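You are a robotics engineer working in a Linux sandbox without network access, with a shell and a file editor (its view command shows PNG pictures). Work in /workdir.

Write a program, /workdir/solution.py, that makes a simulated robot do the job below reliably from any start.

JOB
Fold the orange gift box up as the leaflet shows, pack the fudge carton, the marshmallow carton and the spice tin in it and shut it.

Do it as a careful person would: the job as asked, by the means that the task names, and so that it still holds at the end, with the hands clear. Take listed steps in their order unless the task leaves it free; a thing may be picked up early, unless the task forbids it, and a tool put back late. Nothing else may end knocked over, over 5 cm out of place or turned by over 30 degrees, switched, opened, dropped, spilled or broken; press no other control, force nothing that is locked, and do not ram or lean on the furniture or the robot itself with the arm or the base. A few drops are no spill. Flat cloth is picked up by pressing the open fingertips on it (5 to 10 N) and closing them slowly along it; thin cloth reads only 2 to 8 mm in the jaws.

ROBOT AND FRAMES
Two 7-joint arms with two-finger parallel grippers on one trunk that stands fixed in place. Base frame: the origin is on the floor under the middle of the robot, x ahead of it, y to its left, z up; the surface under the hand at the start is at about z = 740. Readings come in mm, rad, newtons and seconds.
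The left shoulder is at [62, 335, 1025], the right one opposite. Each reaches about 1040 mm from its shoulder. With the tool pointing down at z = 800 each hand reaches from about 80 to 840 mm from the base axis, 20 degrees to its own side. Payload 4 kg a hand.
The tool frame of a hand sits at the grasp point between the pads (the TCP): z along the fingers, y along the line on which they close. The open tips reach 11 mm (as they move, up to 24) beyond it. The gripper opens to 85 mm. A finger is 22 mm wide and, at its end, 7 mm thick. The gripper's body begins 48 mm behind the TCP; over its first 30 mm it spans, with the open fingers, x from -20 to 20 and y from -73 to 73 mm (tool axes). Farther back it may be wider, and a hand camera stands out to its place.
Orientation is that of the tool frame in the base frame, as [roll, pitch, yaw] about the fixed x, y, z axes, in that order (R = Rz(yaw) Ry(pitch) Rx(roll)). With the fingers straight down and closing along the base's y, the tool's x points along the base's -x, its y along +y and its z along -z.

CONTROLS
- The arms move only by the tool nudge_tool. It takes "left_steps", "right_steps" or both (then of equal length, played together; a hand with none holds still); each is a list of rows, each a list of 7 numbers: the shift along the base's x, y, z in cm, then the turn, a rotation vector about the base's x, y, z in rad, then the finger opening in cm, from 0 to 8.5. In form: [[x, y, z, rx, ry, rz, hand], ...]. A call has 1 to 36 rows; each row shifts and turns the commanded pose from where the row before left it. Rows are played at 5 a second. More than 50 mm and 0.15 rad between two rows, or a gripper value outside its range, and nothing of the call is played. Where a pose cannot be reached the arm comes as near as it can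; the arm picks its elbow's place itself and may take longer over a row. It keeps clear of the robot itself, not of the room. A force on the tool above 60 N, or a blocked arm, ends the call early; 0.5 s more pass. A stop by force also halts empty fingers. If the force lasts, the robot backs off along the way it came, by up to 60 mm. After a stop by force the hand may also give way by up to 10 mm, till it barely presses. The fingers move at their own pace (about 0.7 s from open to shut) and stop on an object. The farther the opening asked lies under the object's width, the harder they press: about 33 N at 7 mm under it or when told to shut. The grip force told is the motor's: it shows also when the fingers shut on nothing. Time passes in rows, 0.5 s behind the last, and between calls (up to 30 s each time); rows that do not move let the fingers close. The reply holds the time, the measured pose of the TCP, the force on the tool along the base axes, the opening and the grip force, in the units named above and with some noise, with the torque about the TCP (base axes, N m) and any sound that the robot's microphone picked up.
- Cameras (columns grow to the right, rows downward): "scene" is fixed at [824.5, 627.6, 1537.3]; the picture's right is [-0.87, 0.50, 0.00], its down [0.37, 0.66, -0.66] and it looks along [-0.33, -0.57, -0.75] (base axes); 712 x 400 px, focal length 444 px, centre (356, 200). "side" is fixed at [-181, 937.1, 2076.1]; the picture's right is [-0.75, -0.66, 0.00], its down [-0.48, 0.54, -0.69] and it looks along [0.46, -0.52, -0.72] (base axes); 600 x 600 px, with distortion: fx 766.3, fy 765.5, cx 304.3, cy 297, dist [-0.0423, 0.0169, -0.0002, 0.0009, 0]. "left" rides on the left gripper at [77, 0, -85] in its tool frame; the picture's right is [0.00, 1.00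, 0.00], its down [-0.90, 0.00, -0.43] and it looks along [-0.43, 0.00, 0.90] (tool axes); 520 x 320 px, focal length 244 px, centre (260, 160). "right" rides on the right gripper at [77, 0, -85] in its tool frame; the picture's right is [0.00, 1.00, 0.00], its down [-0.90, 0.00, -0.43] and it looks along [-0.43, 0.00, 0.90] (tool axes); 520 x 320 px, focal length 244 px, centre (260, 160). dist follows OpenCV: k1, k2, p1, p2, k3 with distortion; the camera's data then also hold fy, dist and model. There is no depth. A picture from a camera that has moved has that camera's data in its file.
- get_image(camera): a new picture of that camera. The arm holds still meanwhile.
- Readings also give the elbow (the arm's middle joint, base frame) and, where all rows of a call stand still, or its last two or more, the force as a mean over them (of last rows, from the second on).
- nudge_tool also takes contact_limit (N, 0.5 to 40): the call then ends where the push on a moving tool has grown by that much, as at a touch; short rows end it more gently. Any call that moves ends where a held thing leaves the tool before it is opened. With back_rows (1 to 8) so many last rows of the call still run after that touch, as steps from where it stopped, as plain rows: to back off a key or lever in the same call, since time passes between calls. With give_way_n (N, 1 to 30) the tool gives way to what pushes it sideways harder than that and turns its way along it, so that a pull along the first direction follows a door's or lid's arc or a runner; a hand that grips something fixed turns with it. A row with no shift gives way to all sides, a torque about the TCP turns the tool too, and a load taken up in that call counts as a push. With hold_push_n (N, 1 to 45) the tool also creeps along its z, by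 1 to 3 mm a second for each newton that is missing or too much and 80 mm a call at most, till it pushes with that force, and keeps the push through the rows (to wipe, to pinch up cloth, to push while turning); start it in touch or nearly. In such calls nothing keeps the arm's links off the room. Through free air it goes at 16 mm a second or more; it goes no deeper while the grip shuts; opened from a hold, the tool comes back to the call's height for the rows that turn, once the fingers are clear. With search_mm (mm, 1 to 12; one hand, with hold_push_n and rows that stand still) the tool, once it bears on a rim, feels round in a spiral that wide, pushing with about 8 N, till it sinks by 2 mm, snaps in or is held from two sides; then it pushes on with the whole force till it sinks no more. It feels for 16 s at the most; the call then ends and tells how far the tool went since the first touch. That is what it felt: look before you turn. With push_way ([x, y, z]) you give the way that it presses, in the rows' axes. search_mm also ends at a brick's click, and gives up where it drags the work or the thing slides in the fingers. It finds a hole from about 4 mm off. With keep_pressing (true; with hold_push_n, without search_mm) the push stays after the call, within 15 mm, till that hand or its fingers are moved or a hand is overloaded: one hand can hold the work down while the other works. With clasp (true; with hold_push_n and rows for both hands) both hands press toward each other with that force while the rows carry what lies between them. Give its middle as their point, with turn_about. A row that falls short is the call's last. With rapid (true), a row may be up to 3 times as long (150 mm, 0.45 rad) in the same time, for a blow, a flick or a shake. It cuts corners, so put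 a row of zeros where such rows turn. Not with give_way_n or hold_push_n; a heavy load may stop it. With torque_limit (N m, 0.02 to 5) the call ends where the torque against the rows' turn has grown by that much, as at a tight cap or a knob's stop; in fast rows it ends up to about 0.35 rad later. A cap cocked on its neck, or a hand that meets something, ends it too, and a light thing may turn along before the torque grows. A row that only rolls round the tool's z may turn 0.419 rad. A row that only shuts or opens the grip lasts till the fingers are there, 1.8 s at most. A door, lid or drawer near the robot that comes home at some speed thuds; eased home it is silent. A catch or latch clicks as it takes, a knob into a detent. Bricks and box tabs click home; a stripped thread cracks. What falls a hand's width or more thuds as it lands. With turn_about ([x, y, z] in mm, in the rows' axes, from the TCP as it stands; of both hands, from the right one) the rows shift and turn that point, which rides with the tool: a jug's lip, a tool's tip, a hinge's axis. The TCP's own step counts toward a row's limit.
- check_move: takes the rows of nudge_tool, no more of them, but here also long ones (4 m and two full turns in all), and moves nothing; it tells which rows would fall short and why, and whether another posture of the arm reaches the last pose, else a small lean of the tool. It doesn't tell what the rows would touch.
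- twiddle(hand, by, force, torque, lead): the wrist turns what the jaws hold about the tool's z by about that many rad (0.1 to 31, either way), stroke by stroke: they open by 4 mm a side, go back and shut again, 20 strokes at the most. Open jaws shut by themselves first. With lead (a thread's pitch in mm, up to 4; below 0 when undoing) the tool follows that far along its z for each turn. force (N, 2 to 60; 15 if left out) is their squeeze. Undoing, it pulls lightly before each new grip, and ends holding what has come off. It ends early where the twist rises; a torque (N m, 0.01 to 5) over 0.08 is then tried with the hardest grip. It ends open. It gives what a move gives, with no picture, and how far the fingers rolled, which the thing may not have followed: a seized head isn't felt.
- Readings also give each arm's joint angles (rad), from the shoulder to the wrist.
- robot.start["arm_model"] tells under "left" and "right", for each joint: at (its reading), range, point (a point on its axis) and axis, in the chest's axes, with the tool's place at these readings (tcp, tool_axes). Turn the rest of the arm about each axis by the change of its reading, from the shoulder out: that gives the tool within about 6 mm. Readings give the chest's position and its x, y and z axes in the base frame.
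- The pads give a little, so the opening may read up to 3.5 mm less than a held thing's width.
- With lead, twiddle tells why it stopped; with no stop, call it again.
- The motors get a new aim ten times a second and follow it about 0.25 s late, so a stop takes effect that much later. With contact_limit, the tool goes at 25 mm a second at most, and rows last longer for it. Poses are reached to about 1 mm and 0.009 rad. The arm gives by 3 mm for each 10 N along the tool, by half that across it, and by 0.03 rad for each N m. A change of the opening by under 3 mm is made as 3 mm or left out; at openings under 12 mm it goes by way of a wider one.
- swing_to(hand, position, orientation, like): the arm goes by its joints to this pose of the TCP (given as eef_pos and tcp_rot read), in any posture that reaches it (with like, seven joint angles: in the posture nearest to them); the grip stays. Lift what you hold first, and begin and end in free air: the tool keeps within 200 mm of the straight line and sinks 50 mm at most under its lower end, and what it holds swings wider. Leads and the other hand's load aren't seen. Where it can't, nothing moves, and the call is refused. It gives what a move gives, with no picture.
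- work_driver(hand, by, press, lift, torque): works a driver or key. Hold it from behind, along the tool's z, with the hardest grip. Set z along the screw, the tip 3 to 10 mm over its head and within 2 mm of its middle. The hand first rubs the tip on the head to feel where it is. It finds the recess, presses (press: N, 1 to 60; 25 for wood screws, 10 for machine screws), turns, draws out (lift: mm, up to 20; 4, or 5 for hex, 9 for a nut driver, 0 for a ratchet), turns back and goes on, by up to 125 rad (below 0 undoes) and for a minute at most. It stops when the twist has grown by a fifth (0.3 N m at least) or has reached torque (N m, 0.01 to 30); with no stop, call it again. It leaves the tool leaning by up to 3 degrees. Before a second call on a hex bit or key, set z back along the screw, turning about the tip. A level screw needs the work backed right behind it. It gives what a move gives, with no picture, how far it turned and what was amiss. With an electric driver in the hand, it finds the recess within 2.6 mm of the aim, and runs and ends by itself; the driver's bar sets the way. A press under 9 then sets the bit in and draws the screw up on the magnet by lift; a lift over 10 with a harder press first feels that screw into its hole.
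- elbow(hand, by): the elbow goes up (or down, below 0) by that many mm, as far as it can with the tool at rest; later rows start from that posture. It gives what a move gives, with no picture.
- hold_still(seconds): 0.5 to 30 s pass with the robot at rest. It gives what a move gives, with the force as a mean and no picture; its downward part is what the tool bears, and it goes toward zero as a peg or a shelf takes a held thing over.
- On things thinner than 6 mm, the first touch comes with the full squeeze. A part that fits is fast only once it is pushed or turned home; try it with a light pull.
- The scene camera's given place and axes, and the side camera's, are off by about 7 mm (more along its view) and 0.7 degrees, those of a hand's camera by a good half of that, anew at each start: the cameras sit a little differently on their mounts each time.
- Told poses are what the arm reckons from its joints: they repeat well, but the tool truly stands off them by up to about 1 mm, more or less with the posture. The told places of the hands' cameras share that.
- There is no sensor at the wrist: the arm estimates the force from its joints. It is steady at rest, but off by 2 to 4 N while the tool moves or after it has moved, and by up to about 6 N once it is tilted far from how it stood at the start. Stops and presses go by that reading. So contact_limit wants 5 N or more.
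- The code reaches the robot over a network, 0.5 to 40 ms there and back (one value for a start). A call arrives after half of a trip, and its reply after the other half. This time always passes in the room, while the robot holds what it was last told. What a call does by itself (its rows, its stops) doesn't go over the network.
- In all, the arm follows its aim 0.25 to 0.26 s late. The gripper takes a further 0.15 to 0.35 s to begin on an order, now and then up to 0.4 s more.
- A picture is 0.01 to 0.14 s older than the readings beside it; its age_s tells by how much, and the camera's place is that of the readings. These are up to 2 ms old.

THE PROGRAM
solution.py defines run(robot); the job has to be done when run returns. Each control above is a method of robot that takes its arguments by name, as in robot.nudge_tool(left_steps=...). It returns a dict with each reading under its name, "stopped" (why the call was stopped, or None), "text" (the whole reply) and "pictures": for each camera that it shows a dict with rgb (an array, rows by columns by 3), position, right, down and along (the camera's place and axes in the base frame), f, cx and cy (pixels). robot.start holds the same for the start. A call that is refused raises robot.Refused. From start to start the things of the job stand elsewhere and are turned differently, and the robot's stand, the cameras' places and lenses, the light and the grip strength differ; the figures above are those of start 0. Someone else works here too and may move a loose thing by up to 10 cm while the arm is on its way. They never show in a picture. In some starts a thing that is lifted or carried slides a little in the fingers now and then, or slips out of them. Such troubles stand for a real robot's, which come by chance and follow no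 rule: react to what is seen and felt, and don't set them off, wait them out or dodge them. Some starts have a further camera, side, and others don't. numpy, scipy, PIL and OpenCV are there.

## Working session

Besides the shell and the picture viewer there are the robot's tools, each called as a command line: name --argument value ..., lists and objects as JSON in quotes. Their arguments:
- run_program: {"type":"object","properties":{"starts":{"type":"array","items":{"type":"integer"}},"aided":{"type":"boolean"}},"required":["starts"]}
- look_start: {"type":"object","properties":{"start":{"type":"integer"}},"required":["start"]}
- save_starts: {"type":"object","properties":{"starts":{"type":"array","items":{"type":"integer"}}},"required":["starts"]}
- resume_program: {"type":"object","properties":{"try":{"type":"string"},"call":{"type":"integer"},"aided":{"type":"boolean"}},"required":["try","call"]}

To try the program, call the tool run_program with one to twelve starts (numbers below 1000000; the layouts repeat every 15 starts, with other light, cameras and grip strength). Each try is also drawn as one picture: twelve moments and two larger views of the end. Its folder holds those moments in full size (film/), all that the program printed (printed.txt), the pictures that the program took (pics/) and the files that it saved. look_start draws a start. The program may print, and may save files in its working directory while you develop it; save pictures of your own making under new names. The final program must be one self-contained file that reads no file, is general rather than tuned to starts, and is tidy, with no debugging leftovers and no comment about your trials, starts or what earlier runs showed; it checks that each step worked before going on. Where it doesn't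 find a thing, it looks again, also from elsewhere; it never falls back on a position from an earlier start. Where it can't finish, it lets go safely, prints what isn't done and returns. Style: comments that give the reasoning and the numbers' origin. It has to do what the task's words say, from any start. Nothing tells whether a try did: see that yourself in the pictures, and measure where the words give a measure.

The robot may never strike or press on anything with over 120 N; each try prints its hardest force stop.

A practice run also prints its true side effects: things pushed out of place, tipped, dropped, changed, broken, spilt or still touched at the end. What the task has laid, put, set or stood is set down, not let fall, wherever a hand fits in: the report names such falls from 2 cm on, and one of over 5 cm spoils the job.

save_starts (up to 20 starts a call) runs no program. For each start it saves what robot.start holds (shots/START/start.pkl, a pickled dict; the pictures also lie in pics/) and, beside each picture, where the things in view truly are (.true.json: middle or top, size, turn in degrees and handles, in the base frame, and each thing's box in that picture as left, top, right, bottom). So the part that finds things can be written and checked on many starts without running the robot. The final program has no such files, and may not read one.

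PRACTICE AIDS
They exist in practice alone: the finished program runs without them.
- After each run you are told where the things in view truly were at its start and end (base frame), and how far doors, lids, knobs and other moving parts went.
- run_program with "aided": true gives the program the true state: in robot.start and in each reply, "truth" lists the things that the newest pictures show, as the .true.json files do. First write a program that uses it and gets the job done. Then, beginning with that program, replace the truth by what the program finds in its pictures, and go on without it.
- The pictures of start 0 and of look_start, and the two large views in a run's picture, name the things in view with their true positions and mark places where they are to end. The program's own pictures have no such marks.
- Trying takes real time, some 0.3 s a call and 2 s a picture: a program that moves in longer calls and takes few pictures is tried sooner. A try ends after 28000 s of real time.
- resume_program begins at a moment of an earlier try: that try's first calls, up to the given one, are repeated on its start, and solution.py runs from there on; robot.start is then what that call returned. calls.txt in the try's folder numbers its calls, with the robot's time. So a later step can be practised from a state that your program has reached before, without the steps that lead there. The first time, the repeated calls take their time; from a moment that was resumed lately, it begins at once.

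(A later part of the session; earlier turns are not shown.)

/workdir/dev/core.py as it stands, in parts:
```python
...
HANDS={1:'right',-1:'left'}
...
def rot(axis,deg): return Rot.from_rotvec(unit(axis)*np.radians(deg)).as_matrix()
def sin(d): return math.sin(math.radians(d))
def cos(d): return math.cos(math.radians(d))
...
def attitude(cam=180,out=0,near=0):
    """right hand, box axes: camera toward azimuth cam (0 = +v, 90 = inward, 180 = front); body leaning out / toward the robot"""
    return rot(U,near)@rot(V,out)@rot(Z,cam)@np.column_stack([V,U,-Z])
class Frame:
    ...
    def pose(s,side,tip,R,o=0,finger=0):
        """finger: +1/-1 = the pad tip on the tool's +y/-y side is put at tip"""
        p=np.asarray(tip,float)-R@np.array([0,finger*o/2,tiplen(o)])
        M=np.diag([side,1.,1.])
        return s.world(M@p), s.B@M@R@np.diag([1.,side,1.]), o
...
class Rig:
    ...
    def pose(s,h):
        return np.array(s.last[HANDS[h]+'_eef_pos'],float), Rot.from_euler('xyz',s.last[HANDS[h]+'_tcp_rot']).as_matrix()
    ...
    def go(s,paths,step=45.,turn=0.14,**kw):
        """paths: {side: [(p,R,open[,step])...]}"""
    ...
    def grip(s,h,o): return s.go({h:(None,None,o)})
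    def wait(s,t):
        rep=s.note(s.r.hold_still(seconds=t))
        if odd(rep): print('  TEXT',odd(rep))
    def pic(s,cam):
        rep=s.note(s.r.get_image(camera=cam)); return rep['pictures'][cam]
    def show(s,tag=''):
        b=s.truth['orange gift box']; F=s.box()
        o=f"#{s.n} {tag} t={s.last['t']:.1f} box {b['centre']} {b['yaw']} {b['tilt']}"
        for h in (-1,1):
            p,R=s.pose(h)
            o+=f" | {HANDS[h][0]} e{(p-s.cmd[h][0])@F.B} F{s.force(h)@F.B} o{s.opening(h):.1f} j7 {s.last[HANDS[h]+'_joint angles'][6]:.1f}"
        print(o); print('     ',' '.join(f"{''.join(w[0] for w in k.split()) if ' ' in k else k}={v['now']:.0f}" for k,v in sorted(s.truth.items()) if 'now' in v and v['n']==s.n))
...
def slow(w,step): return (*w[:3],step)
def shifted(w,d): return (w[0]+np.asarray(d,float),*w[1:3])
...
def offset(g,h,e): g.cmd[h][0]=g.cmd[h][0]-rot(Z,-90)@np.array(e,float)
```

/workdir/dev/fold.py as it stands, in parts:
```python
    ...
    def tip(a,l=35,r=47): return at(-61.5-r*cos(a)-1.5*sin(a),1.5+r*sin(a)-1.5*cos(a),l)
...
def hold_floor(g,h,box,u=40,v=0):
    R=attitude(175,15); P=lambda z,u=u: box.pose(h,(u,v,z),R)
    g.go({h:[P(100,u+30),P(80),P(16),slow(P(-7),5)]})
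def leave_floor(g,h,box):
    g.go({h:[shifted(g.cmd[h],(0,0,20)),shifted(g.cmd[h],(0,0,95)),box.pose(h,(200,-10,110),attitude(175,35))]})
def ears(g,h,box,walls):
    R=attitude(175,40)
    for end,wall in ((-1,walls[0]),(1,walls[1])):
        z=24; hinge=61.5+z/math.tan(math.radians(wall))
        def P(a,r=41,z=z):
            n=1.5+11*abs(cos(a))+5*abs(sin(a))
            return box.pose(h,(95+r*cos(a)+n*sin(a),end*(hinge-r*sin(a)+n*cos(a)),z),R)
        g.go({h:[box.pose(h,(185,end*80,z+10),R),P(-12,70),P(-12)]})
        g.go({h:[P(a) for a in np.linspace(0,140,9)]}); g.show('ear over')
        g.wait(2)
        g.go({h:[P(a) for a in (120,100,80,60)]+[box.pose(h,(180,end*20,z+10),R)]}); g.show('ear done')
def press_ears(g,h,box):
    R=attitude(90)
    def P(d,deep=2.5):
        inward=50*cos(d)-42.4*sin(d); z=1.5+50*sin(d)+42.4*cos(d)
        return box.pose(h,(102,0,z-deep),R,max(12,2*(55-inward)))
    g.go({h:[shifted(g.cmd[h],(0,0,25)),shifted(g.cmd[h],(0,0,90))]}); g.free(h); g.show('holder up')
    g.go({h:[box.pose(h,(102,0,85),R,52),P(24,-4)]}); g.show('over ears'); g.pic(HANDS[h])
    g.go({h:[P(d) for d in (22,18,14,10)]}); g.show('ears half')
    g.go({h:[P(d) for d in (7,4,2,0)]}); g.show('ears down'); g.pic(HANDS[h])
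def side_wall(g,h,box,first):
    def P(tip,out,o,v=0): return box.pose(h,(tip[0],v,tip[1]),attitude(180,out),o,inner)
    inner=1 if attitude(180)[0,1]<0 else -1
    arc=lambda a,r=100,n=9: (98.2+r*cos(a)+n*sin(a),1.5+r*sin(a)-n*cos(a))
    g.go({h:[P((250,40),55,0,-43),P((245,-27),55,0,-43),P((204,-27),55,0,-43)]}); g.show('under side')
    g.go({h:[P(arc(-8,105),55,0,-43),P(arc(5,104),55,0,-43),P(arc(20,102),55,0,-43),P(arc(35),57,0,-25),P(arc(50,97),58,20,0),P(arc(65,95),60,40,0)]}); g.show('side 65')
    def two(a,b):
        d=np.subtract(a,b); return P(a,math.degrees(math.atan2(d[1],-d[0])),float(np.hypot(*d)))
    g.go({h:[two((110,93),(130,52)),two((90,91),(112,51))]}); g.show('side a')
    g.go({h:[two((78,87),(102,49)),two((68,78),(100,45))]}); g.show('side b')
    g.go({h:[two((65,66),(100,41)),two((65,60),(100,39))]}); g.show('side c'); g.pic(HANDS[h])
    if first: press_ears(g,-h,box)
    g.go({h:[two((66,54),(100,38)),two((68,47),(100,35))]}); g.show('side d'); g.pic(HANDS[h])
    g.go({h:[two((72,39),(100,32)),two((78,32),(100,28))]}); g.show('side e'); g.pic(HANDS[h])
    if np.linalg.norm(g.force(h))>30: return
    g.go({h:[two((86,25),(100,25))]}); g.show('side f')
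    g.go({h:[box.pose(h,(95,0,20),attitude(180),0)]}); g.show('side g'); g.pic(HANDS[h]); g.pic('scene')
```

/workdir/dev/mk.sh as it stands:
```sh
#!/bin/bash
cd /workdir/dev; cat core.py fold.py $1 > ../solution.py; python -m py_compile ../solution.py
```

```bash
cd /workdir
python - <<'E'
s=open('dev/fold.py').read()
a=s.index("def press_ears")
s=s[:a]+'''def press_ears(g,h,box):
    R=attitude(90)
    def P(d,deep):
        inward=50*cos(d)-42.4*sin(d); z=1.5+50*sin(d)+42.4*cos(d)
        return box.pose(h,(102,0,z-deep),R,max(12,2*(55-inward)))
    g.go({h:[shifted(g.cmd[h],(0,0,25)),shifted(g.cmd[h],(0,0,90)),box.pose(h,(102,0,85),R,52),P(24,-4)]}); g.show('over ears')
    g.go({h:[P(d,2.5+(22-d)*.45) for d in (22,18,14,10,7,4,2,0)]}); g.show('ears down')
def leave_ears(g,h,box):
    g.go({h:[box.pose(h,(102,0,50),attitude(90),40),box.pose(h,(110,0,110),attitude(90),30)]})
def press_fold(g,h,box):
    R=attitude(180,65); P=lambda u,z: box.pose(h,(u,-28,z),R)
    g.go({h:[P(60,120),P(-50,95),P(-97,80)]}); g.show('over fold')
    for z in (56,50,45,40):
        rep=g.go({h:slow(P(-97,z),4)}); g.show('press %d'%z)
        if 'click' in rep['text']: break
    g.go({h:[P(-97,80),P(0,120)]})
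def side_wall(g,h,box,first):
    def P(tip,out,o,v=18): return box.pose(h,(tip[0],v,tip[1]),attitude(180,out),o,inner)
    inner=1 if attitude(180)[0,1]<0 else -1
    arc=lambda a,r=100,n=9: (98.2+r*cos(a)+n*sin(a),1.5+r*sin(a)-n*cos(a))
    g.go({h:[P((250,40),55,0,-43),P((245,-27),55,0,-43),P((204,-27),55,0,-43)]}); g.show('under side')
    g.go({h:[P(arc(-8,105),55,0,-43),P(arc(5,104),55,0,-43),P(arc(20,102),55,0,-43),P(arc(35),57,0,-20),P(arc(50,97),58,20,10),P(arc(65,95),60,40)]}); g.show('side 65')
    def two(a,b):
        d=np.subtract(a,b); return P(a,math.degrees(math.atan2(d[1],-d[0])),float(np.hypot(*d)))
    g.go({h:[two((110,93),(130,52)),two((90,91),(112,51)),two((78,87),(102,49)),two((68,78),(100,45))]}); g.show('side b')
    g.go({h:[two((65,66),(100,41)),two((65,60),(100,39))]}); g.show('side c')
    if first: press_ears(g,-h,box)
    g.go({h:[two((66,54),(100,38)),two((68,47),(100,35)),two((72,39),(100,32)),two((78,30),(100,27))]}); g.show('side e')
    g.go({h:[two((85,20),(100,20)),box.pose(h,(95,18,15),attitude(180),0)]}); g.show('side g')
    if first: leave_ears(g,-h,box)
    else: unpinch(g,-h,box,18)
    press_fold(g,-h,box)
def wall_grip(box,h,v,z,o): return box.pose(h,(95,v,z),attitude(180),o)
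def pinch_wall(g,h,box,v,z=25):
    g.go({h:[wall_grip(box,h,v,95,36),wall_grip(box,h,v,z,36)]}); g.grip(h,0)
def unpinch(g,h,box,v):
    g.grip(h,32); g.go({h:wall_grip(box,h,v,100,32)})
def tuck(g,h,box,hinge,lam=70):
    R0=rot(V,lam)@attitude(90)
    def P(a,o,back=0):
        T=rot(U,a); return box.pose(h,np.array([0,hinge,179.])+T@(np.array([52,0,22.])-back*R0[:,2]),T@R0,o)
    g.go({h:[box.pose(h,(200,-20,160),attitude(150,60),45),P(0,45,110),P(0,45,60),P(0,45)]}); g.show('at tuck'); g.pic(HANDS[h]); g.grip(h,0); g.show('pinched')
    g.go({h:[P(a,0) for a in np.linspace(0,122,16)]}); g.show('tuck over'); g.pic('scene'); g.wait(2)
    g.go({h:[P(a,0) for a in np.linspace(122,72,7)]}); g.show('back'); g.grip(h,35); g.go({h:P(72,35,100)}); g.show('let go')
def wing(g,h,box,hinge):
    R=attitude(180,75)
    def P(a,r=39,z=132):
        n=1.5+11*abs(cos(a))+2*abs(sin(a)); lead=12*sin(min(180,a*2)) if a>0 else 0
        return box.pose(h,(87+r*cos(a)+n*sin(a),hinge-r*sin(a)+n*cos(a)-lead,z),R)
    g.go({h:[box.pose(h,(200,hinge-10,150),R),box.pose(h,(190,hinge+25,135),R),P(-15)]}); g.show('at wing')
    g.go({h:[P(a) for a in np.linspace(0,90,7)]}); g.show('wing 90')
    g.go({h:[P(a) for a in np.linspace(105,158,5)]}); g.show('wing over'); g.pic(HANDS[h]); g.wait(3)
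    g.go({h:[P(a) for a in (140,120,100,80)]+[box.pose(h,(170,10,135),R)]}); g.pic(HANDS[h]); g.show('wing done')
'''
open('dev/fold.py','w').write(s)
E
tail -3 runs/025_start4/calls.txt
cat > dev/m3.py <<'E'
def run(robot):
    g=Rig(robot); box=Frame(469,-26,-90); offset(g,-1,(.9,-.8,.9)); offset(g,1,(.1,.6,-2.9)); g.pic('side')
    g.grip(-1,0)
    box=Frame(459,-26,-90)
    g.go({-1:wall_grip(box,-1,12,11,0),1:box.pose(1,(200,-30,120),attitude(180,55))}); g.pic('side'); g.show('ready')
    side_wall(g,1,g.box(),False); g.pic('side'); g.show('done')
E
dev/mk.sh m3.py
```

```text
132 200.0 s nudge_tool
133 200.0 s get_image
134 200.0 s get_image
```

resume_program --try "runs/025_start4" --call 134 --aided true

```text
start 4: the program ran to its end; ended at 223 s after 19 calls; force stops 0; side effects: gift box right dust is still touched; gift box right back ear is still touched; gift box right inner is still touched; picture: runs/026_start4/film.png
truly, at the start (base frame, mm): orange gift box middle [591.0, -22.0, 741.0], turned -95.0 degrees; fudge carton middle [772.0, 188.0, 755.0], turned 84.0 degrees; orange gift box inside top [595.0, -22.0, 743.0], turned -95.0 degrees; marshmallow carton middle [680.0, 263.0, 756.0], turned -137.0 degrees; spice tin middle [566.0, -516.0, 756.0], turned 52.0 degrees; orange gift box right inner wall middle [576.0, -213.0, 741.0], turned to 0.0 degrees (shut 90.0, open 0.0); orange gift box right front ear middle [492.0, -136.0, 741.0], turned to -0.0 degrees (shut 90.0, open 0.0); orange gift box right wall top middle [578.0, -181.0, 741.0], turned to 0.0 degrees (shut 90.0, open 0.0); orange gift box right outer wall middle [581.0, -149.0, 741.0], turned to 0.0 degrees (shut 90.0, open 0.0); orange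 gift box right back ear middle [670.0, -151.0, 741.0], turned to 0.0 degrees (shut 90.0, open 0.0); orange gift box left front ear middle [512.0, 107.0, 741.0], turned to -0.0 degrees (shut 90.0, open 0.0); orange gift box front wall middle [501.0, -14.0, 741.0], turned to 0.0 degrees (shut 90.0, open 0.0); orange gift box left inner wall middle [607.0, 169.0, 741.0], turned to 0.0 degrees (shut 90.0, open 0.0); orange gift box left wall top middle [604.0, 138.0, 741.0], turned to 0.0 degrees (shut 90.0, open 0.0); orange gift box left outer wall middle [602.0, 105.0, 741.0], turned to 0.0 degrees (shut 90.0, open 0.0); orange gift box back wall middle [682.0, -29.0, 741.0], turned to -0.0 degrees (shut 90.0, open 0.0)
truly, at the end (base frame, mm): orange gift box middle [466.0, -24.0, 742.0], turned -88.0 degrees; fudge carton middle [772.0, 188.0, 755.0], turned 84.0 degrees; orange gift box inside top [470.0, -23.0, 743.0], turned -88.0 degrees; marshmallow carton middle [680.0, 263.0, 756.0], turned -137.0 degrees; spice tin middle [566.0, -516.0, 756.0], turned 52.0 degrees; orange gift box right back ear middle [505.0, -117.0, 771.0], turned to 91.3 degrees (shut 90.0, open 0.0); orange gift box right inner wall middle [470.0, -149.0, 754.0], turned to 52.6 degrees (shut 90.0, open 0.0); orange gift box right front ear middle [435.0, -119.0, 769.0], turned to 91.5 degrees (shut 90.0, open 0.0); orange gift box right outer wall middle [470.0, -151.0, 741.0], turned to 0.0 degrees (shut 90.0, open 0.0); orange gift box right wall top middle [471.0, -178.0, 745.0], turned to 113.8 degrees (shut 90.0, open 0.0); orange gift box right lid wing middle [528.0, -101.0, 864.0], turned to 112.2 degrees (shut 90.0, open 0.0); orange gift box front wall middle [405.0, -25.0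, 770.0], turned to 91.2 degrees (shut 90.0, open 0.0); orange gift box left wall top middle [463.0, 72.0, 800.0], turned to 89.2 degrees (shut 90.0, open 0.0); orange gift box back wall middle [529.0, -22.0, 771.0], turned to 86.3 degrees (shut 90.0, open 0.0); orange gift box lid middle [544.0, -21.0, 858.0], turned to -8.8 degrees (shut 90.0, open 0.0); orange gift box left front ear middle [429.0, 70.0, 769.0], turned to 89.5 degrees (shut 90.0, open 0.0)
truly, parts that move: orange gift box right inner wall turns from 90 (shut) to 0 (open) degrees: 0 at the start, 0 to 53.4 on the way, 52.6 at the end; orange gift box right front ear turns from 90 (shut) to 0 (open) degrees: -0 at the start, -0 to 96.6 on the way, 91.5 at the end; orange gift box right wall top turns from 90 (shut) to 0 (open) degrees: 0 at the start, 0 to 149.1 on the way, 113.8 at the end; orange gift box right outer wall turns from 90 (shut) to 0 (open) degrees: 0 at the start, -0.1 to 18.6 on the way, 0 at the end; orange gift box right back ear turns from 90 (shut) to 0 (open) degrees: 0 at the start, 0 to 96.3 on the way, 91.3 at the end; orange gift box left front ear turns from 90 (shut) to 0 (open) degrees: -0 at the start, -0 to 89.8 on the way, 89.5 at the end; orange gift box front wall turns from 90 (shut) to 0 (open) degrees: 0 at the start, 0 to 91.5 on the way, 91.2 at the end; orange gift box left inner wall turns from 90 (shut) to 0 (open) degrees: 0 at the start, 0 to 114.2 on the way, 90.1 at the end
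.4  1.6 -1.5] o40.0 j7 2.7
      lfe=90 liw=90 llw=-1 low=90 lwt=91 rbe=74 rfe=75 riw=11 rlw=7 row=19 rwt=69
#7 side b t=208.4 box [460.0, -25.0, 742.0] -90.0 0 | l e[-0.4 -0.7  1.9] F[-3.   0.9  1.4] o9.2 j7 1.9 | r e[ 0.3 -0.  -3.2] F[-0.3  1.6  0.5] o46.0 j7 2.4
      lfe=90 liw=90 llw=-1 low=90 lwt=91 rbe=89 rfe=89 riw=9 rlw=7 row=8 rwt=136
#8 side c t=210.1 box [462.0, -24.0, 742.0] -89.0 0 | l e[-1.8 -0.3  2. ] F[-6.1  0.   5.4] o9.2 j7 1.9 | r e[ 4.2  2.  -1.9] F[5.3 0.7 1.8] o40.8 j7 2.1
      lfe=90 liw=90 llw=-1 low=90 lwt=91 rbe=86 rfe=86 riw=8 rlw=10 row=3 rwt=140
#9 side e t=211.4 box [465.0, -22.0, 742.0] -88.0 0 | l e[-3.1  1.3  2. ] F[-7.9  0.6  4.3] o9.5 j7 1.9 | r e[ 1.6  0.5 -0.7] F[ 2.6 -1.4  2.9] o22.0 j7 1.9
      lfe=90 liw=90 llw=-1 low=90 lwt=91 rbe=96 rfe=97 riw=7 rlw=81 row=4 rwt=149
#10 side g t=212.3 box [465.0, -24.0, 741.0] -88.0 0 | l e[-2.4  1.2  2. ] F[-5.8  0.8  2.6] o9.5 j7 1.9 | r e[-0.3  0.8  9.1] F[ 2.8 -3.9 21.3] o7.2 j7 1.9
      bw=85 lfe=90 liw=90 low=90 lwt=91 rbe=90 rfe=90 riw=46 rlw=104 row=-0 rwt=118
#13 over fold t=217.6 box [466.0, -23.0, 742.0] -88.0 0 | l e[ 0.3 -0.6  0.2] F[-1.6  0.7  1.9] o0.0 j7 2.4 | r e[-3.8  0.4  7.5] F[-3.3 -4.7 18.2] o3.2 j7 1.8
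      bw=86 fw=88 lfe=90 lwt=89 lid=-9 rbe=91 rfe=91 riw=52 rlw=111 row=-0 rwt=114
#14 press 56 t=219.4 box [466.0, -23.0, 741.0] -88.0 0 | l e[0.8 1.2 4.3] F[-2.6 -0.3  8.5] o0.0 j7 2.4 | r e[-3.8  0.4  7.4] F[-3.  -4.1 17.7] o3.2 j7 1.8
      bw=86 fw=89 liw=90 lwt=89 lid=-9 rbe=91 rfe=92 riw=52 rlw=111 row=0 rwt=114
#15 press 50 t=220.3 box [466.0, -23.0, 742.0] -88.0 0 | l e[0.6 2.6 8.8] F[-4.4 -0.  15.9] o0.0 j7 2.4 | r e[-3.8  0.4  7.4] F[-3.  -4.  17.4] o3.2 j7 1.8
      bw=86 fw=91 liw=90 lwt=89 lid=-9 rbe=91 rfe=92 riw=52 rlw=112 row=0 rwt=114
#16 press 45 t=221.2 box [466.0, -23.0, 742.0] -88.0 0 | l e[ 0.4  3.  13. ] F[-4.3  0.3 22.1] o0.0 j7 2.4 | r e[-3.8  0.5  7.4] F[-3.  -4.  17.4] o3.2 j7 1.8
      bw=86 fw=91 liw=90 lwt=89 lid=-9 rbe=91 rfe=91 riw=53 rlw=112 row=0 rwt=114
#17 press 40 t=222.1 box [466.0, -24.0, 742.0] -88.0 0 | l e[ 0.5  3.1 17.6] F[-5.7 -0.4 29.8] o0.0 j7 2.4 | r e[-3.6  0.5  7.4] F[-2.7 -3.6 17.4] o3.2 j7 1.8
      bw=86 fw=91 liw=90 lwt=89 lid=-9 rbe=91 rfe=91 riw=53 rlw=112 row=0 rwt=113
#19 done t=223.4 box [466.0, -24.0, 742.0] -88.0 0 | l e[ 0.1 -1.2  0.4] F[-0.7 -0.8  1.9] o0.0 j7 2.4 | r e[-3.8  0.6  7.3] F[-2.7 -3.9 17.8] o3.2 j7 1.8
      bw=86 fw=91 lfe=90 liw=90 lwt=89 lid=-9 rbe=91 rfe=92 riw=53 rlw=112 row=0
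```

```bash
cd /workdir; head -14 runs/026_start4/printed.txt
```

```text
#4 ready t=202.9 box [460.0, -26.0, 741.0] -90.0 0 | l e[ 0.2 -0.1  1.8] F[-1.5  2.7  5.5] o9.2 j7 1.9 | r e[ 0.8 -0.3 -2.5] F[-2.6  2.8 -3.2] o0.0 j7 2.7
      bw=88 fw=88 lfe=90 liw=90 llw=-1 low=90 lwt=91 lid=-1 riw=-0 rlw=7 rwt=0
#5 under side t=204.7 box [460.0, -26.0, 741.0] -90.0 0 | l e[ 0.4 -0.1  1.8] F[-1.1  2.3  4.6] o9.2 j7 1.9 | r e[ 0.4  0.2 -3.5] F[-1.8  1.9 -1.2] o0.0 j7 2.8
      bw=88 fw=88 lfe=90 liw=90 llw=-1 low=90 lwt=91 rfe=74 riw=-0 row=0 rwt=0
#6 side 65 t=206.9 box [462.0, -25.0, 743.0] -89.0 1 | l e[-0.3  0.3  1.9] F[-2.8  2.8  4.9] o9.5 j7 1.9 | r e[ 0.9 -0.2 -3.4] F[-1.4  1.6 -1.5] o40.0 j7 2.7
      lfe=90 liw=90 llw=-1 low=90 lwt=91 rbe=74 rfe=75 riw=11 rlw=7 row=19 rwt=69
#7 side b t=208.4 box [460.0, -25.0, 742.0] -90.0 0 | l e[-0.4 -0.7  1.9] F[-3.   0.9  1.4] o9.2 j7 1.9 | r e[ 0.3 -0.  -3.2] F[-0.3  1.6  0.5] o46.0 j7 2.4
      lfe=90 liw=90 llw=-1 low=90 lwt=91 rbe=89 rfe=89 riw=9 rlw=7 row=8 rwt=136
#8 side c t=210.1 box [462.0, -24.0, 742.0] -89.0 0 | l e[-1.8 -0.3  2. ] F[-6.1  0.   5.4] o9.2 j7 1.9 | r e[ 4.2  2.  -1.9] F[5.3 0.7 1.8] o40.8 j7 2.1
      lfe=90 liw=90 llw=-1 low=90 lwt=91 rbe=86 rfe=86 riw=8 rlw=10 row=3 rwt=140
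#9 side e t=211.4 box [465.0, -22.0, 742.0] -88.0 0 | l e[-3.1  1.3  2. ] F[-7.9  0.6  4.3] o9.5 j7 1.9 | r e[ 1.6  0.5 -0.7] F[ 2.6 -1.4  2.9] o22.0 j7 1.9
      lfe=90 liw=90 llw=-1 low=90 lwt=91 rbe=96 rfe=97 riw=7 rlw=81 row=4 rwt=149
#10 side g t=212.3 box [465.0, -24.0, 741.0] -88.0 0 | l e[-2.4  1.2  2. ] F[-5.8  0.8  2.6] o9.5 j7 1.9 | r e[-0.3  0.8  9.1] F[ 2.8 -3.9 21.3] o7.2 j7 1.9
      bw=85 lfe=90 liw=90 low=90 lwt=91 rbe=90 rfe=90 riw=46 rlw=104 row=-0 rwt=118
```

```bash
cd /workdir; sed -n '/^def run/,$p' runs/017_start4/solution.py; cat runs/017_start4/printed.txt | cut -c1-170
```

```text
def run(robot):
    g=Rig(robot); XE=437.; g.show('resumed'); box=g.box()
    g.go({1:[box.pose(1,(220,60,130),attitude(c,30)) for c in (-45,45,110)]+[box.pose(1,(220,0,110),attitude(175,35))]})
    hold_floor(g,-1,box,0); g.show('held')
    ears(g,1,g.box(),(72,76)); g.pic('right')
    leave_floor(g,-1,box); box=g.box()
    g.go({1:box.pose(1,(190,0,110),attitude(175,25))})
    hold_floor(g,1,box,35); g.show('held')
    ears(g,-1,g.box(),(72,76)); g.pic('left'); g.pic('scene')
    side_wall(g,-1,g.box())
#0 resumed t=94.8 box [461.0, -26.0, 741.0] -90.0 0 | l e[0. 0. 0.] F[-0.  -0.7  0.2] o0.0 j7 2.3 | r e[0. 0. 0.] F[-1.4  2.6 -1.7] o34.8 j7 -1.1
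      
#3 held t=106.5 box [461.0, -26.0, 741.0] -90.0 0 | l e[ 0.2 -0.2 10.2] F[-7.6 -5.3 20.5] o0.0 j7 1.9 | r e[-0.6 -0.6 -0.4] F[-1.8  1.9 -0.7] o0.0 j7 2.8
      bw=73 fw=72 lbe=-0 lfe=-0 low=0 lid=0 rbe=-1 rfe=0 riw=-0 row=1 rwt=0
#5 ear over t=110.5 box [461.0, -27.0, 741.0] -90.0 0 | l e[ 0.5  0.1 10.2] F[-7.2 -4.8 19.9] o0.0 j7 1.9 | r e[-0.4 -0.2  0. ] F[-0.5  2.9 -0.6] o0.0 j7 2.5
      bw=73 fw=74 lbe=-0 lfe=-0 low=0 lid=0 rbe=-1 rfe=140 riw=-0 row=1 rwt=0
#7 ear done t=114.8 box [461.0, -27.0, 741.0] -90.0 0 | l e[ 0.7  0.2 10.2] F[-7.2 -4.7 20.2] o0.0 j7 1.9 | r e[-0.  -1.3 -0.9] F[-2.4  3.  -1.8] o0.0 j7 2.7
      bw=73 fw=72 lbe=-0 lfe=-0 low=0 lid=0 rbe=-1 rfe=78 riw=-0 row=1 rwt=0
#9 ear over t=118.7 box [461.0, -27.0, 741.0] -90.0 0 | l e[ 0.8  0.4 10.2] F[-6.8 -4.2 20. ] o0.0 j7 1.9 | r e[ 1.7 -0.3 -0.4] F[ 2.   1.3 -0.5] o0.0 j7 2.5
      bw=74 fw=72 lbe=-0 low=0 lid=0 rbe=137 rfe=78 riw=-0 rlw=14 row=1 rwt=0
#11 ear done t=123.6 box [462.0, -27.0, 741.0] -90.0 0 | l e[ 0.9  0.6 10.2] F[-6.5 -4.  19.9] o0.0 j7 1.9 | r e[-0.9 -0.3 -0.2] F[-2.2  2.4 -1. ] o0.0 j7 2.7
      bw=71 fw=72 lfe=-0 low=0 lid=0 rbe=76 rfe=78 riw=-0 rlw=10 row=1 rwt=0
#15 held t=129.6 box [461.0, -27.0, 741.0] -90.0 0 | l e[ 0.2 -0.1  0.7] F[-1.  -0.3  2.1] o0.0 j7 2.5 | r e[-1.3  0.2 10. ] F[ 2.2 -4.4 22.3] o0.0 j7 2.0
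      bw=71 fw=72 lfe=-0 liw=0 lwt=-0 lid=0 rbe=76 rfe=78 rlw=10 row=1 rwt=0
#17 ear over t=133.6 box [462.0, -27.0, 741.0] -90.0 0 | l e[0.2 0.4 1.1] F[-3.1  0.7  3.2] o0.0 j7 2.3 | r e[-1.4  0.3 10. ] F[ 2.  -4.1 22.1] o0.0 j7 2.0
      bw=71 fw=74 lbe=-0 lfe=141 liw=0 low=0 lwt=-0 rbe=76 rfe=78 row=1 rwt=0
#19 ear done t=137.9 box [462.0, -27.0, 741.0] -90.0 0 | l e[0.2 0.  0.7] F[ 0.5 -0.1  0.5] o0.0 j7 2.5 | r e[-1.4  0.5 10. ] F[ 2.2 -4.  22.4] o0.0 j7 2.0
      bw=71 fw=72 lbe=-0 lfe=78 liw=0 low=0 lwt=-0 rbe=76 rfe=78 row=1 rwt=0
#21 ear over t=142.5 box [462.0, -27.0, 741.0] -90.0 0 | l e[-0.3  0.1  0.2] F[-3.2 -1.2  2.1] o0.0 j7 2.4 | r e[-1.6  0.7 10. ] F[ 1.6 -3.6 21.8] o0.0 j7 2.0
      bw=73 fw=72 lbe=135 lfe=78 liw=-0 llw=0 low=0 lwt=-0 rbe=76 rfe=78 row=1
#23 ear done t=146.8 box [462.0, -27.0, 741.0] -90.0 0 | l e[-0.5  0.3  0. ] F[-2.1  1.3  0.9] o0.0 j7 2.6 | r e[-1.6  0.9  9.8] F[ 1.8 -3.4 22. ] o0.0 j7 2.0
      bw=72 fw=72 lbe=76 lfe=78 liw=-0 low=0 lwt=-0 rbe=76 rfe=78 row=1 rwt=0
#26 under side t=148.7 box [462.0, -27.0, 741.0] -90.0 0 | l e[-3.7  0.6  0.2] F[-9.1 -0.5  0. ] o0.0 j7 2.7 | r e[-1.4  1.2  9.8] F[ 2.1 -3.2 21.7] o0.0 j7 2.0
      bw=72 fw=72 lfe=78 liw=1 low=0 lwt=0 lid=0 rbe=76 rfe=78 row=1 rwt=0
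#27 side 65 t=150.9 box [462.0, -27.0, 741.0] -90.0 0 | l e[-0.1  0.2 -0.1] F[-3.3 -0.5  0.7] o40.0 j7 2.7 | r e[-1.4  1.3  9.8] F[ 2.  -2.9 22.1] o0.0 j7 2.0
      bw=71 fw=72 lbe=77 lfe=78 liw=5 low=60 lwt=6 rbe=76 rfe=78 row=1 rwt=0
#28 side a t=152.4 box [462.0, -27.0, 741.0] -90.0 0 | l e[-0.7 -0.1  0.5] F[-4.1 -0.4  2. ] o46.0 j7 2.6 | r e[-1.5  1.3  9.8] F[ 1.7 -2.8 21.8] o0.0 j7 2.0
      bw=69 fw=72 lbe=93 lfe=94 liw=6 llw=0 low=92 lwt=8 rbe=76 rfe=78 row=1
#29 side b t=153.5 box [462.0, -27.0, 741.0] -90.0 0 | l e[0.1 1.1 1. ] F[-2.7  2.3  3.5] o46.0 j7 2.3 | r e[-1.5  1.3  9.8] F[ 2.  -3.  22.1] o0.0 j7 2.0
      bw=69 fw=71 lbe=110 lfe=112 liw=13 llw=0 low=97 lwt=34 rbe=76 rfe=78 row=1
#31 side c t=154.9 box [463.0, -27.0, 741.0] -90.0 0 | l e[1.2 0.6 3.3] F[-0.5  0.5  7.2] o43.5 j7 2.2 | r e[-1.5  1.4  9.8] F[ 1.7 -2.6 21.6] o0.0 j7 2.0
      bw=69 fw=70 lbe=109 lfe=109 liw=31 llw=0 low=96 lwt=40 rbe=76 rfe=78 row=1
#33 side d t=156.4 box [463.0, -27.0, 741.0] -90.0 0 | l e[ 2.3  0.6 12. ] F[-2.6 -4.8 24. ] o35.2 j7 2.0 | r e[-1.5  1.4  9.8] F[ 1.4 -2.2 21.2] o0.0 j7 2.0
      bw=68 fw=70 lbe=106 lfe=107 liw=73 llw=0 low=96 lwt=24 rbe=76 rfe=78 row=1
#35 side e t=157.4 box [463.0, -27.0, 741.0] -90.0 0 | l e[ 6.3  0.8 24.9] F[-6.2 -7.5 48.1] o27.5 j7 2.0 | r e[-1.5  1.4  9.8] F[ 1.5 -1.8 20.9] o0.0 j7 2.0
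      bw=68 fw=69 lbe=99 lfe=100 liw=90 llw=0 low=94 lwt=15 rbe=76 rfe=78 row=1
#37 side f t=159.1 box [463.0, -27.0, 741.0] -90.0 0 | l e[ 7.1  0.7 31.2] F[ -6.8 -11.4  55.8] o25.2 j7 1.9 | r e[-1.6  1.4  9.8] F[ 1.2 -1.2 20.1] o0.0 j7 2.0
      bw=68 fw=69 lbe=93 lfe=94 liw=100 llw=0 low=92 lwt=10 rbe=76 rfe=78 row=1
  TEXT ['stops so far: 1, the hardest at 67 N', 'stopped in row 1 (left hand): the force on the tool passed its limit at 67 N (the readings are from after the stop); the 
  STOPPED stopped in row 1 (left hand): the force on the tool passed its limit at 67 N (the readings are from after the stop); the commanded pose is now the measured one
#38 side g t=159.9 box [464.0, -27.0, 742.0] -90.0 0 | l e[0. 0. 0.] F[-4.9 -0.9  3.2] o23.2 j7 1.9 | r e[-1.5  2.2 10.7] F[0.  0.5 2.7] o0.0 j7 2.0
      bw=68 fw=69 lbe=92 lfe=92 liw=102 llw=0 low=91 lwt=8 rbe=76 rfe=78 row=1
```

```bash
cd /workdir; python - <<'E'
s=open('dev/fold.py').read()
s=s.replace("""for a in np.linspace(0,140,9)]}); g.show('ear over')
        g.wait(2)
        g.go({h:[P(a) for a in (120,100,80,60)]+""","""for a in np.linspace(0,162,10)]}); g.show('ear over')
        g.wait(3)
        g.go({h:[P(a) for a in (145,128,110,92,75)]+""")
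s=s.replace("g.show('side 65')\n","g.show('side 65')\n    assert g.truth[HANDS[h]+' outer wall']['now']>45\n")
open('dev/fold.py','w').write(s)
E
cat > dev/m3.py <<'E'
def run(robot):
    g=Rig(robot); XE=437.; g.show('resumed'); box=g.box()
    g.go({1:[box.pose(1,(220,60,130),attitude(c,30)) for c in (-45,45,110)]+[box.pose(1,(220,0,110),attitude(175,35))]})
    hold_floor(g,-1,box,0); g.show('held')
    ears(g,1,g.box(),(72,76))
    leave_floor(g,-1,box); box=g.box()
    g.go({1:box.pose(1,(190,0,110),attitude(175,25))})
    hold_floor(g,1,box,35); g.show('held')
    ears(g,-1,g.box(),(72,76))
    side_wall(g,-1,g.box(),True); box=g.box()
    g.go({-1:wall_grip(box,-1,18,9,0),1:box.pose(1,(200,-30,120),attitude(180,55))}); g.pic('right'); g.show('ready')
    side_wall(g,1,g.box(),False); g.pic('side'); g.show('done')
E
dev/mk.sh m3.py
```

```text
(no output)
```

resume_program --try "runs/016_start4" --call 37 --aided true

```text
start 4: the program ran to its end; ended at 204 s after 55 calls; force stops 4, the hardest at 76 N; side effects: gift box on the floor; picture: runs/027_start4/film.png
truly, at the start (base frame, mm): orange gift box middle [591.0, -22.0, 741.0], turned -95.0 degrees; fudge carton middle [772.0, 188.0, 755.0], turned 84.0 degrees; orange gift box inside top [595.0, -22.0, 743.0], turned -95.0 degrees; marshmallow carton middle [680.0, 263.0, 756.0], turned -137.0 degrees; spice tin middle [566.0, -516.0, 756.0], turned 52.0 degrees; orange gift box right inner wall middle [576.0, -213.0, 741.0], turned to 0.0 degrees (shut 90.0, open 0.0); orange gift box right front ear middle [492.0, -136.0, 741.0], turned to -0.0 degrees (shut 90.0, open 0.0); orange gift box right wall top middle [578.0, -181.0, 741.0], turned to 0.0 degrees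 (shut 90.0, open 0.0); orange gift box right outer wall middle [581.0, -149.0, 741.0], turned to 0.0 degrees (shut 90.0, open 0.0); orange gift box right back ear middle [670.0, -151.0, 741.0], turned to 0.0 degrees (shut 90.0, open 0.0); orange gift box left front ear middle [512.0, 107.0, 741.0], turned to -0.0 degrees (shut 90.0, open 0.0); orange gift box front wall middle [501.0, -14.0, 741.0], turned to 0.0 degrees (shut 90.0, open 0.0); orange gift box left inner wall middle [607.0, 169.0, 741.0], turned to 0.0 degrees (shut 90.0, open 0.0); orange gift box left wall top middle [604.0, 138.0, 741.0], turned to 0.0 degrees (shut 90.0, open 0.0); orange gift box left outer wall middle [602.0, 105.0, 741.0], turned to 0.0 degrees (shut 90.0, open 0.0); orange gift box back wall middle [682.0, -29.0, 741.0], turned to -0.0 degrees (shut 90.0, open 0.0)
truly, at the end (base frame, mm): orange gift box middle [446.0, -232.0, 55.0], turned -22.0 degrees; fudge carton middle [772.0, 188.0, 755.0], turned 84.0 degrees; orange gift box inside top [447.0, -229.0, 52.0], turned -22.0 degrees; marshmallow carton middle [680.0, 263.0, 756.0], turned -137.0 degrees; spice tin middle [566.0, -516.0, 756.0], turned 52.0 degrees
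truly, parts that move: orange gift box right inner wall turns from 90 (shut) to 0 (open) degrees: 0 at the start, 0 to 5.5 on the way, 1.6 at the end; orange gift box right front ear turns from 90 (shut) to 0 (open) degrees: -0 at the start, -0 to 160.1 on the way, 90.9 at the end; orange gift box right wall top turns from 90 (shut) to 0 (open) degrees: 0 at the start, 0 to 6 on the way, 1.7 at the end; orange gift box right outer wall turns from 90 (shut) to 0 (open) degrees: 0 at the start, 0 to 98.5 on the way, 58.7 at the end; orange gift box right back ear turns from 90 (shut) to 0 (open) degrees: 0 at the start, -1.1 to 152.9 on the way, 86.9 at the end; orange gift box left front ear turns from 90 (shut) to 0 (open) degrees: -0 at the start, -0 to 159.8 on the way, 90.1 at the end; orange gift box front wall turns from 90 (shut) to 0 (open) degrees: 0 at the start, 0 to 133.1 on the way, 66.3 at the end; orange gift box left inner wall turns from 90 (shut) to 0 (open) degrees: 0 at the start, 0 to 80.2 on the way, 46.6 at the end
o far: 4, the hardest at 76 N']
#43 side b t=188.2 box [484.0, -12.0, 741.0] -81.0 0 | l e[ 0.   0.  -0.7] F[-1.4  0.6  0. ] o0.0 j7 2.0 | r e[0.4 0.7 0.5] F[-1.2  2.4 -0.7] o46.0 j7 2.4
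      bw=67 lbe=98 lfe=98 liw=67 low=93 lwt=22 rbe=99 rfe=99 riw=3 row=94 rwt=4
  TEXT ['stops so far: 4, the hardest at 76 N']
#44 side c t=189.8 box [483.0, 2.0, 741.0] -83.0 0 | l e[-0.2  0.  -0.5] F[-1.4  0.4 -0.2] o0.0 j7 2.0 | r e[0.  0.5 0.9] F[-0.6  2.  -1. ] o40.8 j7 2.2
      bw=67 lbe=93 lfe=93 liw=69 low=90 lwt=23 rbe=89 rfe=91 riw=2 row=89 rwt=2
  TEXT ['stops so far: 4, the hardest at 76 N']
#45 side e t=191.3 box [483.0, 4.0, 741.0] -83.0 0 | l e[-0.2 -0.1 -0.6] F[-1.5  0.5 -0.3] o0.0 j7 2.0 | r e[0.  0.  0.3] F[ 0.1  1.5 -0.1] o22.8 j7 1.9
      bw=67 lbe=90 lfe=90 liw=70 low=89 lwt=23 rbe=94 rfe=94 riw=6 row=92 rwt=6
  TEXT ['stops so far: 4, the hardest at 76 N']
#46 side g t=192.2 box [483.0, 8.0, 741.0] -84.0 0 | l e[-0.3  0.  -0.6] F[-1.3  0.4 -0.4] o0.0 j7 2.0 | r e[ 0.4 -0.1  0.6] F[-0.6  0.8  0.3] o0.0 j7 1.9
      bw=67 lbe=90 lfe=90 liw=70 low=88 lwt=23 rbe=103 rfe=103 riw=5 row=95 rwt=6
  TEXT ['stops so far: 4, the hardest at 76 N']
  TEXT ['stops so far: 4, the hardest at 76 N']
  TEXT ['heard: thud', 'stops so far: 4, the hardest at 76 N']
#49 over fold t=197.7 box [440.0, -249.0, 39.0] -21.0 38 | l e[ 0.5  0.2 -0.9] F[0.  1.6 4.1] o0.0 j7 2.4 | r e[ 0.1  0.2 -0.1] F[ 1.   1.9 -1.3] o0.0 j7 1.9
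      
  TEXT ['stops so far: 4, the hardest at 76 N']
#50 press 56 t=200.2 box [446.0, -232.0, 55.0] -22.0 60 | l e[ 0.1  0.3 -1.1] F[ 0.  -0.1  3.7] o0.0 j7 2.4 | r e[ 0.1  0.2 -0.1] F[ 1.   1.9 -1.4] o0.0 j7 1.9
      
  TEXT ['stops so far: 4, the hardest at 76 N']
#51 press 50 t=201.1 box [446.0, -232.0, 55.0] -22.0 60 | l e[ 0.2  0.3 -1.1] F[0.2 1.5 3. ] o0.0 j7 2.4 | r e[ 0.1  0.2 -0.1] F[ 1.   1.9 -1.3] o0.0 j7 1.9
      
  TEXT ['stops so far: 4, the hardest at 76 N']
#52 press 45 t=202.0 box [446.0, -232.0, 55.0] -22.0 60 | l e[ 0.4  0.4 -0.4] F[0.1 1.7 2.9] o0.0 j7 2.4 | r e[ 0.1  0.2 -0.1] F[ 1.   1.9 -1.2] o0.0 j7 1.9
      
  TEXT ['stops so far: 4, the hardest at 76 N']
#53 press 40 t=202.9 box [446.0, -232.0, 55.0] -22.0 60 | l e[ 0.3  0.5 -0.6] F[0.9 2.4 3.7] o0.0 j7 2.4 | r e[ 0.1  0.2 -0.1] F[ 1.   1.9 -1.2] o0.0 j7 1.9
      
  TEXT ['stops so far: 4, the hardest at 76 N']
#55 done t=204.4 box [446.0, -232.0, 55.0] -22.0 60 | l e[-0.5 -0.  -0.9] F[ 0.7 -0.8  1.6] o0.0 j7 2.4 | r e[-0.   0.4  0. ] F[ 0.8  1.6 -1.1] o0.0 j7 1.9
```

```bash
cd /workdir; cat runs/027_start4/printed.txt | cut -c1-175 | head -52
```

```text
#0 resumed t=94.8 box [461.0, -26.0, 741.0] -90.0 0 | l e[0. 0. 0.] F[-0.  -0.7  0.2] o0.0 j7 2.3 | r e[0. 0. 0.] F[-1.4  2.6 -1.7] o34.8 j7 -1.1
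      
#3 held t=106.4 box [461.0, -27.0, 741.0] -90.0 0 | l e[ 0.1  0.5 10.2] F[-7.3 -4.5 21. ] o0.0 j7 1.9 | r e[-0.7 -0.7 -0.4] F[-2.   1.3 -0.9] o0.0 j7 2.8
      bw=73 fw=72 lbe=-0 lfe=-0 low=0 lid=0 rbe=-1 rfe=0 riw=-0 row=1 rwt=0
#5 ear over t=110.4 box [461.0, -27.0, 741.0] -90.0 0 | l e[ 0.4  0.7 10.2] F[-6.7 -4.2 20.5] o0.0 j7 1.9 | r e[-0.8 -0.5 -0.3] F[-0.7  3.4 -0.6] o0.0 j7 2.4
      bw=73 fw=69 lbe=-0 lfe=-0 low=0 lid=0 rbe=-1 rfe=160 riw=-0 row=1 rwt=0
#7 ear done t=116.0 box [461.0, -27.0, 741.0] -90.0 0 | l e[ 0.6  0.8 10.2] F[-6.9 -4.  20.7] o0.0 j7 1.9 | r e[-0.6 -1.  -1.1] F[-3.   1.9 -0.4] o0.0 j7 2.7
      bw=73 fw=69 lbe=-0 lfe=-0 low=0 lid=0 rbe=-1 rfe=91 riw=-0 row=1 rwt=0
#9 ear over t=120.0 box [462.0, -27.0, 741.0] -90.0 0 | l e[0.7 1.5 9.9] F[-6.2 -2.8 19.8] o0.0 j7 1.9 | r e[ 0.7 -0.8 -0.4] F[ 3.5  2.2 -0.1] o0.0 j7 2.5
      bw=59 fw=69 lfe=-0 low=0 lid=0 rbe=153 rfe=91 riw=-0 rlw=43 row=1 rwt=0
#11 ear done t=126.2 box [462.0, -27.0, 741.0] -90.0 0 | l e[0.9 1.6 9.9] F[-6.  -3.8 21. ] o0.0 j7 1.9 | r e[-0.9 -0.5 -1.1] F[-2.2  2.5 -2. ] o0.0 j7 2.7
      bw=68 fw=69 lbe=-0 lfe=-0 low=0 rbe=87 rfe=91 riw=-0 rlw=22 row=1 rwt=0
#14 held t=132.9 box [462.0, -27.0, 741.0] -90.0 0 | l e[0.6 0.  0.9] F[-2.3  0.4  1. ] o0.0 j7 2.5 | r e[-0.4  0.  10. ] F[ 4.2 -4.6 24.2] o0.0 j7 2.0
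      bw=68 fw=69 lfe=-0 liw=0 lwt=-0 lid=0 rbe=87 rfe=91 rlw=22 row=1 rwt=0
#16 ear over t=136.9 box [462.0, -27.0, 741.0] -90.0 0 | l e[ 1.  -0.   0.3] F[-3.3  1.   0.7] o0.0 j7 2.3 | r e[-0.6  0.2 10. ] F[ 3.8 -4.3 23.6] o0.0 j7 2.0
      bw=68 fw=68 lbe=-0 lfe=160 liw=0 low=0 lwt=-0 rbe=87 rfe=91 row=1 rwt=0
#18 ear done t=142.5 box [462.0, -27.0, 741.0] -90.0 0 | l e[-0.2 -0.1  0.9] F[-1.6 -1.4  0.7] o0.0 j7 2.5 | r e[-0.8  0.4 10. ] F[ 3.9 -3.9 23.8] o0.0 j7 2.0
      bw=68 fw=68 lbe=-0 lfe=90 liw=-0 low=0 lwt=-0 rbe=87 rfe=91 row=1 rwt=0
#20 ear over t=146.5 box [462.0, -27.0, 741.0] -90.0 0 | l e[ 0.4 -0.4  0.2] F[-3.2 -0.5  3. ] o0.0 j7 2.4 | r e[-0.9  0.5 10. ] F[ 3.1 -3.6 23.4] o0.0 j7 2.0
      bw=67 fw=68 lbe=156 lfe=90 llw=0 low=0 lwt=-0 lid=0 rbe=87 rfe=91 row=1
#22 ear done t=152.7 box [462.0, -26.0, 741.0] -90.0 0 | l e[0.2 0.  0.5] F[-1.1  0.2  1.6] o0.0 j7 2.6 | r e[-0.9  0.6 10. ] F[ 3.  -3.2 23.3] o0.0 j7 2.0
      bw=66 fw=68 lbe=89 lfe=90 liw=-0 low=0 lwt=-0 rbe=87 rfe=91 row=1 rwt=0
#23 under side t=154.4 box [462.0, -26.0, 741.0] -90.0 0 | l e[ 0.2 -0.1  0.3] F[-2.2  0.4  0.6] o0.0 j7 2.7 | r e[-1.   0.7 10. ] F[ 3.3 -3.1 23.1] o0.0 j7 2.0
      bw=66 fw=68 lfe=90 liw=0 low=1 lwt=0 lid=0 rbe=87 rfe=91 row=1 rwt=0
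#24 side 65 t=156.6 box [462.0, -26.0, 741.0] -90.0 0 | l e[0.3 0.2 0.2] F[-1.6 -0.4  2.3] o40.0 j7 2.7 | r e[-1.1  0.8 10. ] F[ 3.5 -3.  23.4] o0.0 j7 2.0
      bw=66 fw=68 lbe=89 lfe=90 liw=5 llw=0 low=60 lwt=6 rbe=87 rfe=91 row=1
#25 side b t=158.2 box [462.0, -26.0, 741.0] -90.0 0 | l e[1.1 0.7 2.3] F[-3.2  0.3  3.7] o45.2 j7 2.3 | r e[-1.2  0.8 10. ] F[ 2.9 -2.7 22.7] o0.0 j7 2.0
      bw=66 fw=67 lbe=116 lfe=118 liw=12 llw=0 low=99 lwt=28 rbe=87 rfe=91 row=1
#26 side c t=159.8 box [462.0, -26.0, 741.0] -90.0 0 | l e[1.9 1.  4.3] F[-2.4 -0.6  8.7] o41.5 j7 2.2 | r e[-1.2  0.8 10. ] F[ 3.2 -2.7 23.1] o0.0 j7 2.0
      bw=65 fw=66 lbe=113 lfe=118 liw=56 llw=0 low=100 lwt=24 rbe=87 rfe=91 row=1
#27 over ears t=163.3 box [462.0, -26.0, 741.0] -90.0 0 | l e[1.5 0.7 3.1] F[-2.6 -1.   8.2] o41.5 j7 2.2 | r e[-0.8 -0.5 -0.7] F[0.  1.3 0. ] o52.5 j7 0.8
      lbe=112 lfe=116 liw=62 llw=0 low=99 lwt=22 rbe=87 rfe=91 rlw=22 row=1 rwt=0
  TEXT ['stops so far: 1, the hardest at 60 N', 'stopped in row 8 (right hand): the force on the tool passed its limit at 60 N (the readings are from after the stop); the comm
#28 ears down t=165.3 box [462.0, -28.0, 741.0] -90.0 0 | l e[0. 0. 0.] F[-2.4  0.   3.8] o41.5 j7 2.2 | r e[0. 0. 0.] F[-0.4  1.4  2.4] o13.2 j7 0.8
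      lbe=116 lfe=103 liw=58 llw=0 low=92 lwt=31 rbe=88 rfe=91 rlw=18 row=0 rwt=0
  TEXT ['stops so far: 2, the hardest at 60 N', 'stopped in row 4 (left hand): the force on the tool passed its limit at 60 N (the readings are from after the stop); the comma
#29 side e t=166.9 box [464.0, -31.0, 741.0] -90.0 0 | l e[0. 0. 0.] F[-3.8 -0.4  8.4] o22.8 j7 2.0 | r e[0. 0. 0.] F[-0.8  0.1  2.3] o12.8 j7 0.8
      lbe=116 lfe=99 liw=80 llw=0 low=92 lwt=16 rbe=90 rfe=91 rlw=18 row=0 rwt=0
  TEXT ['stops so far: 3, the hardest at 69 N', 'stopped in row 3 (left hand): the force on the tool passed its limit at 69 N (the readings are from after the stop); the comma
#30 side g t=168.0 box [466.0, -38.0, 741.0] -90.0 0 | l e[0. 0. 0.] F[-2.7 -0.5  7.9] o2.0 j7 2.0 | r e[0. 0. 0.] F[0.  0.2 0.2] o12.8 j7 0.8
      lbe=117 lfe=98 liw=66 llw=0 low=92 lwt=26 rbe=92 rfe=91 rlw=18 row=0 rwt=0
  TEXT ['stops so far: 3, the hardest at 69 N']
  TEXT ['stops so far: 3, the hardest at 69 N']
#32 over fold t=173.9 box [466.0, -39.0, 741.0] -90.0 0 | l e[ 0.8 -0.  -0.2] F[-1.6 -1.7 10.3] o0.0 j7 2.0 | r e[-0.2  0.   0.5] F[-3.3  2.9 -1.7] o0.0 j7 2.2
      bw=77 fw=65 lbe=99 lfe=98 liw=63 llw=0 low=92 lwt=28 lid=-0 rfe=90 tf=-0
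  TEXT ['stops so far: 3, the hardest at 69 N']
#33 press 56 t=175.7 box [466.0, -39.0, 741.0] -90.0 0 | l e[0.1 0.2 0. ] F[-3.  -1.1 10.3] o0.0 j7 2.0 | r e[-0.9  0.2 16.4] F[ 1.7 -0.6 28.8] o0.0 j7 2.2
      bw=77 fw=65 lbe=96 lfe=96 liw=74 llw=0 low=92 lwt=23 lid=-0 rfe=90 tf=-0
  TEXT ['stops so far: 3, the hardest at 69 N']
#34 press 50 t=176.6 box [466.0, -39.0, 742.0] -90.0 0 | l e[-0.7 -0.1 -0.1] F[-3.8 -1.  10.4] o0.0 j7 2.0 | r e[-1.8  0.2 22.6] F[ 3.3 -1.8 39.5] o0.0 j7 2.2
      bw=76 fw=65 lbe=94 lfe=95 liw=75 llw=0 low=91 lwt=22 lid=-0 rfe=90 tf=-0
  TEXT ['stops so far: 3, the hardest at 69 N']
```

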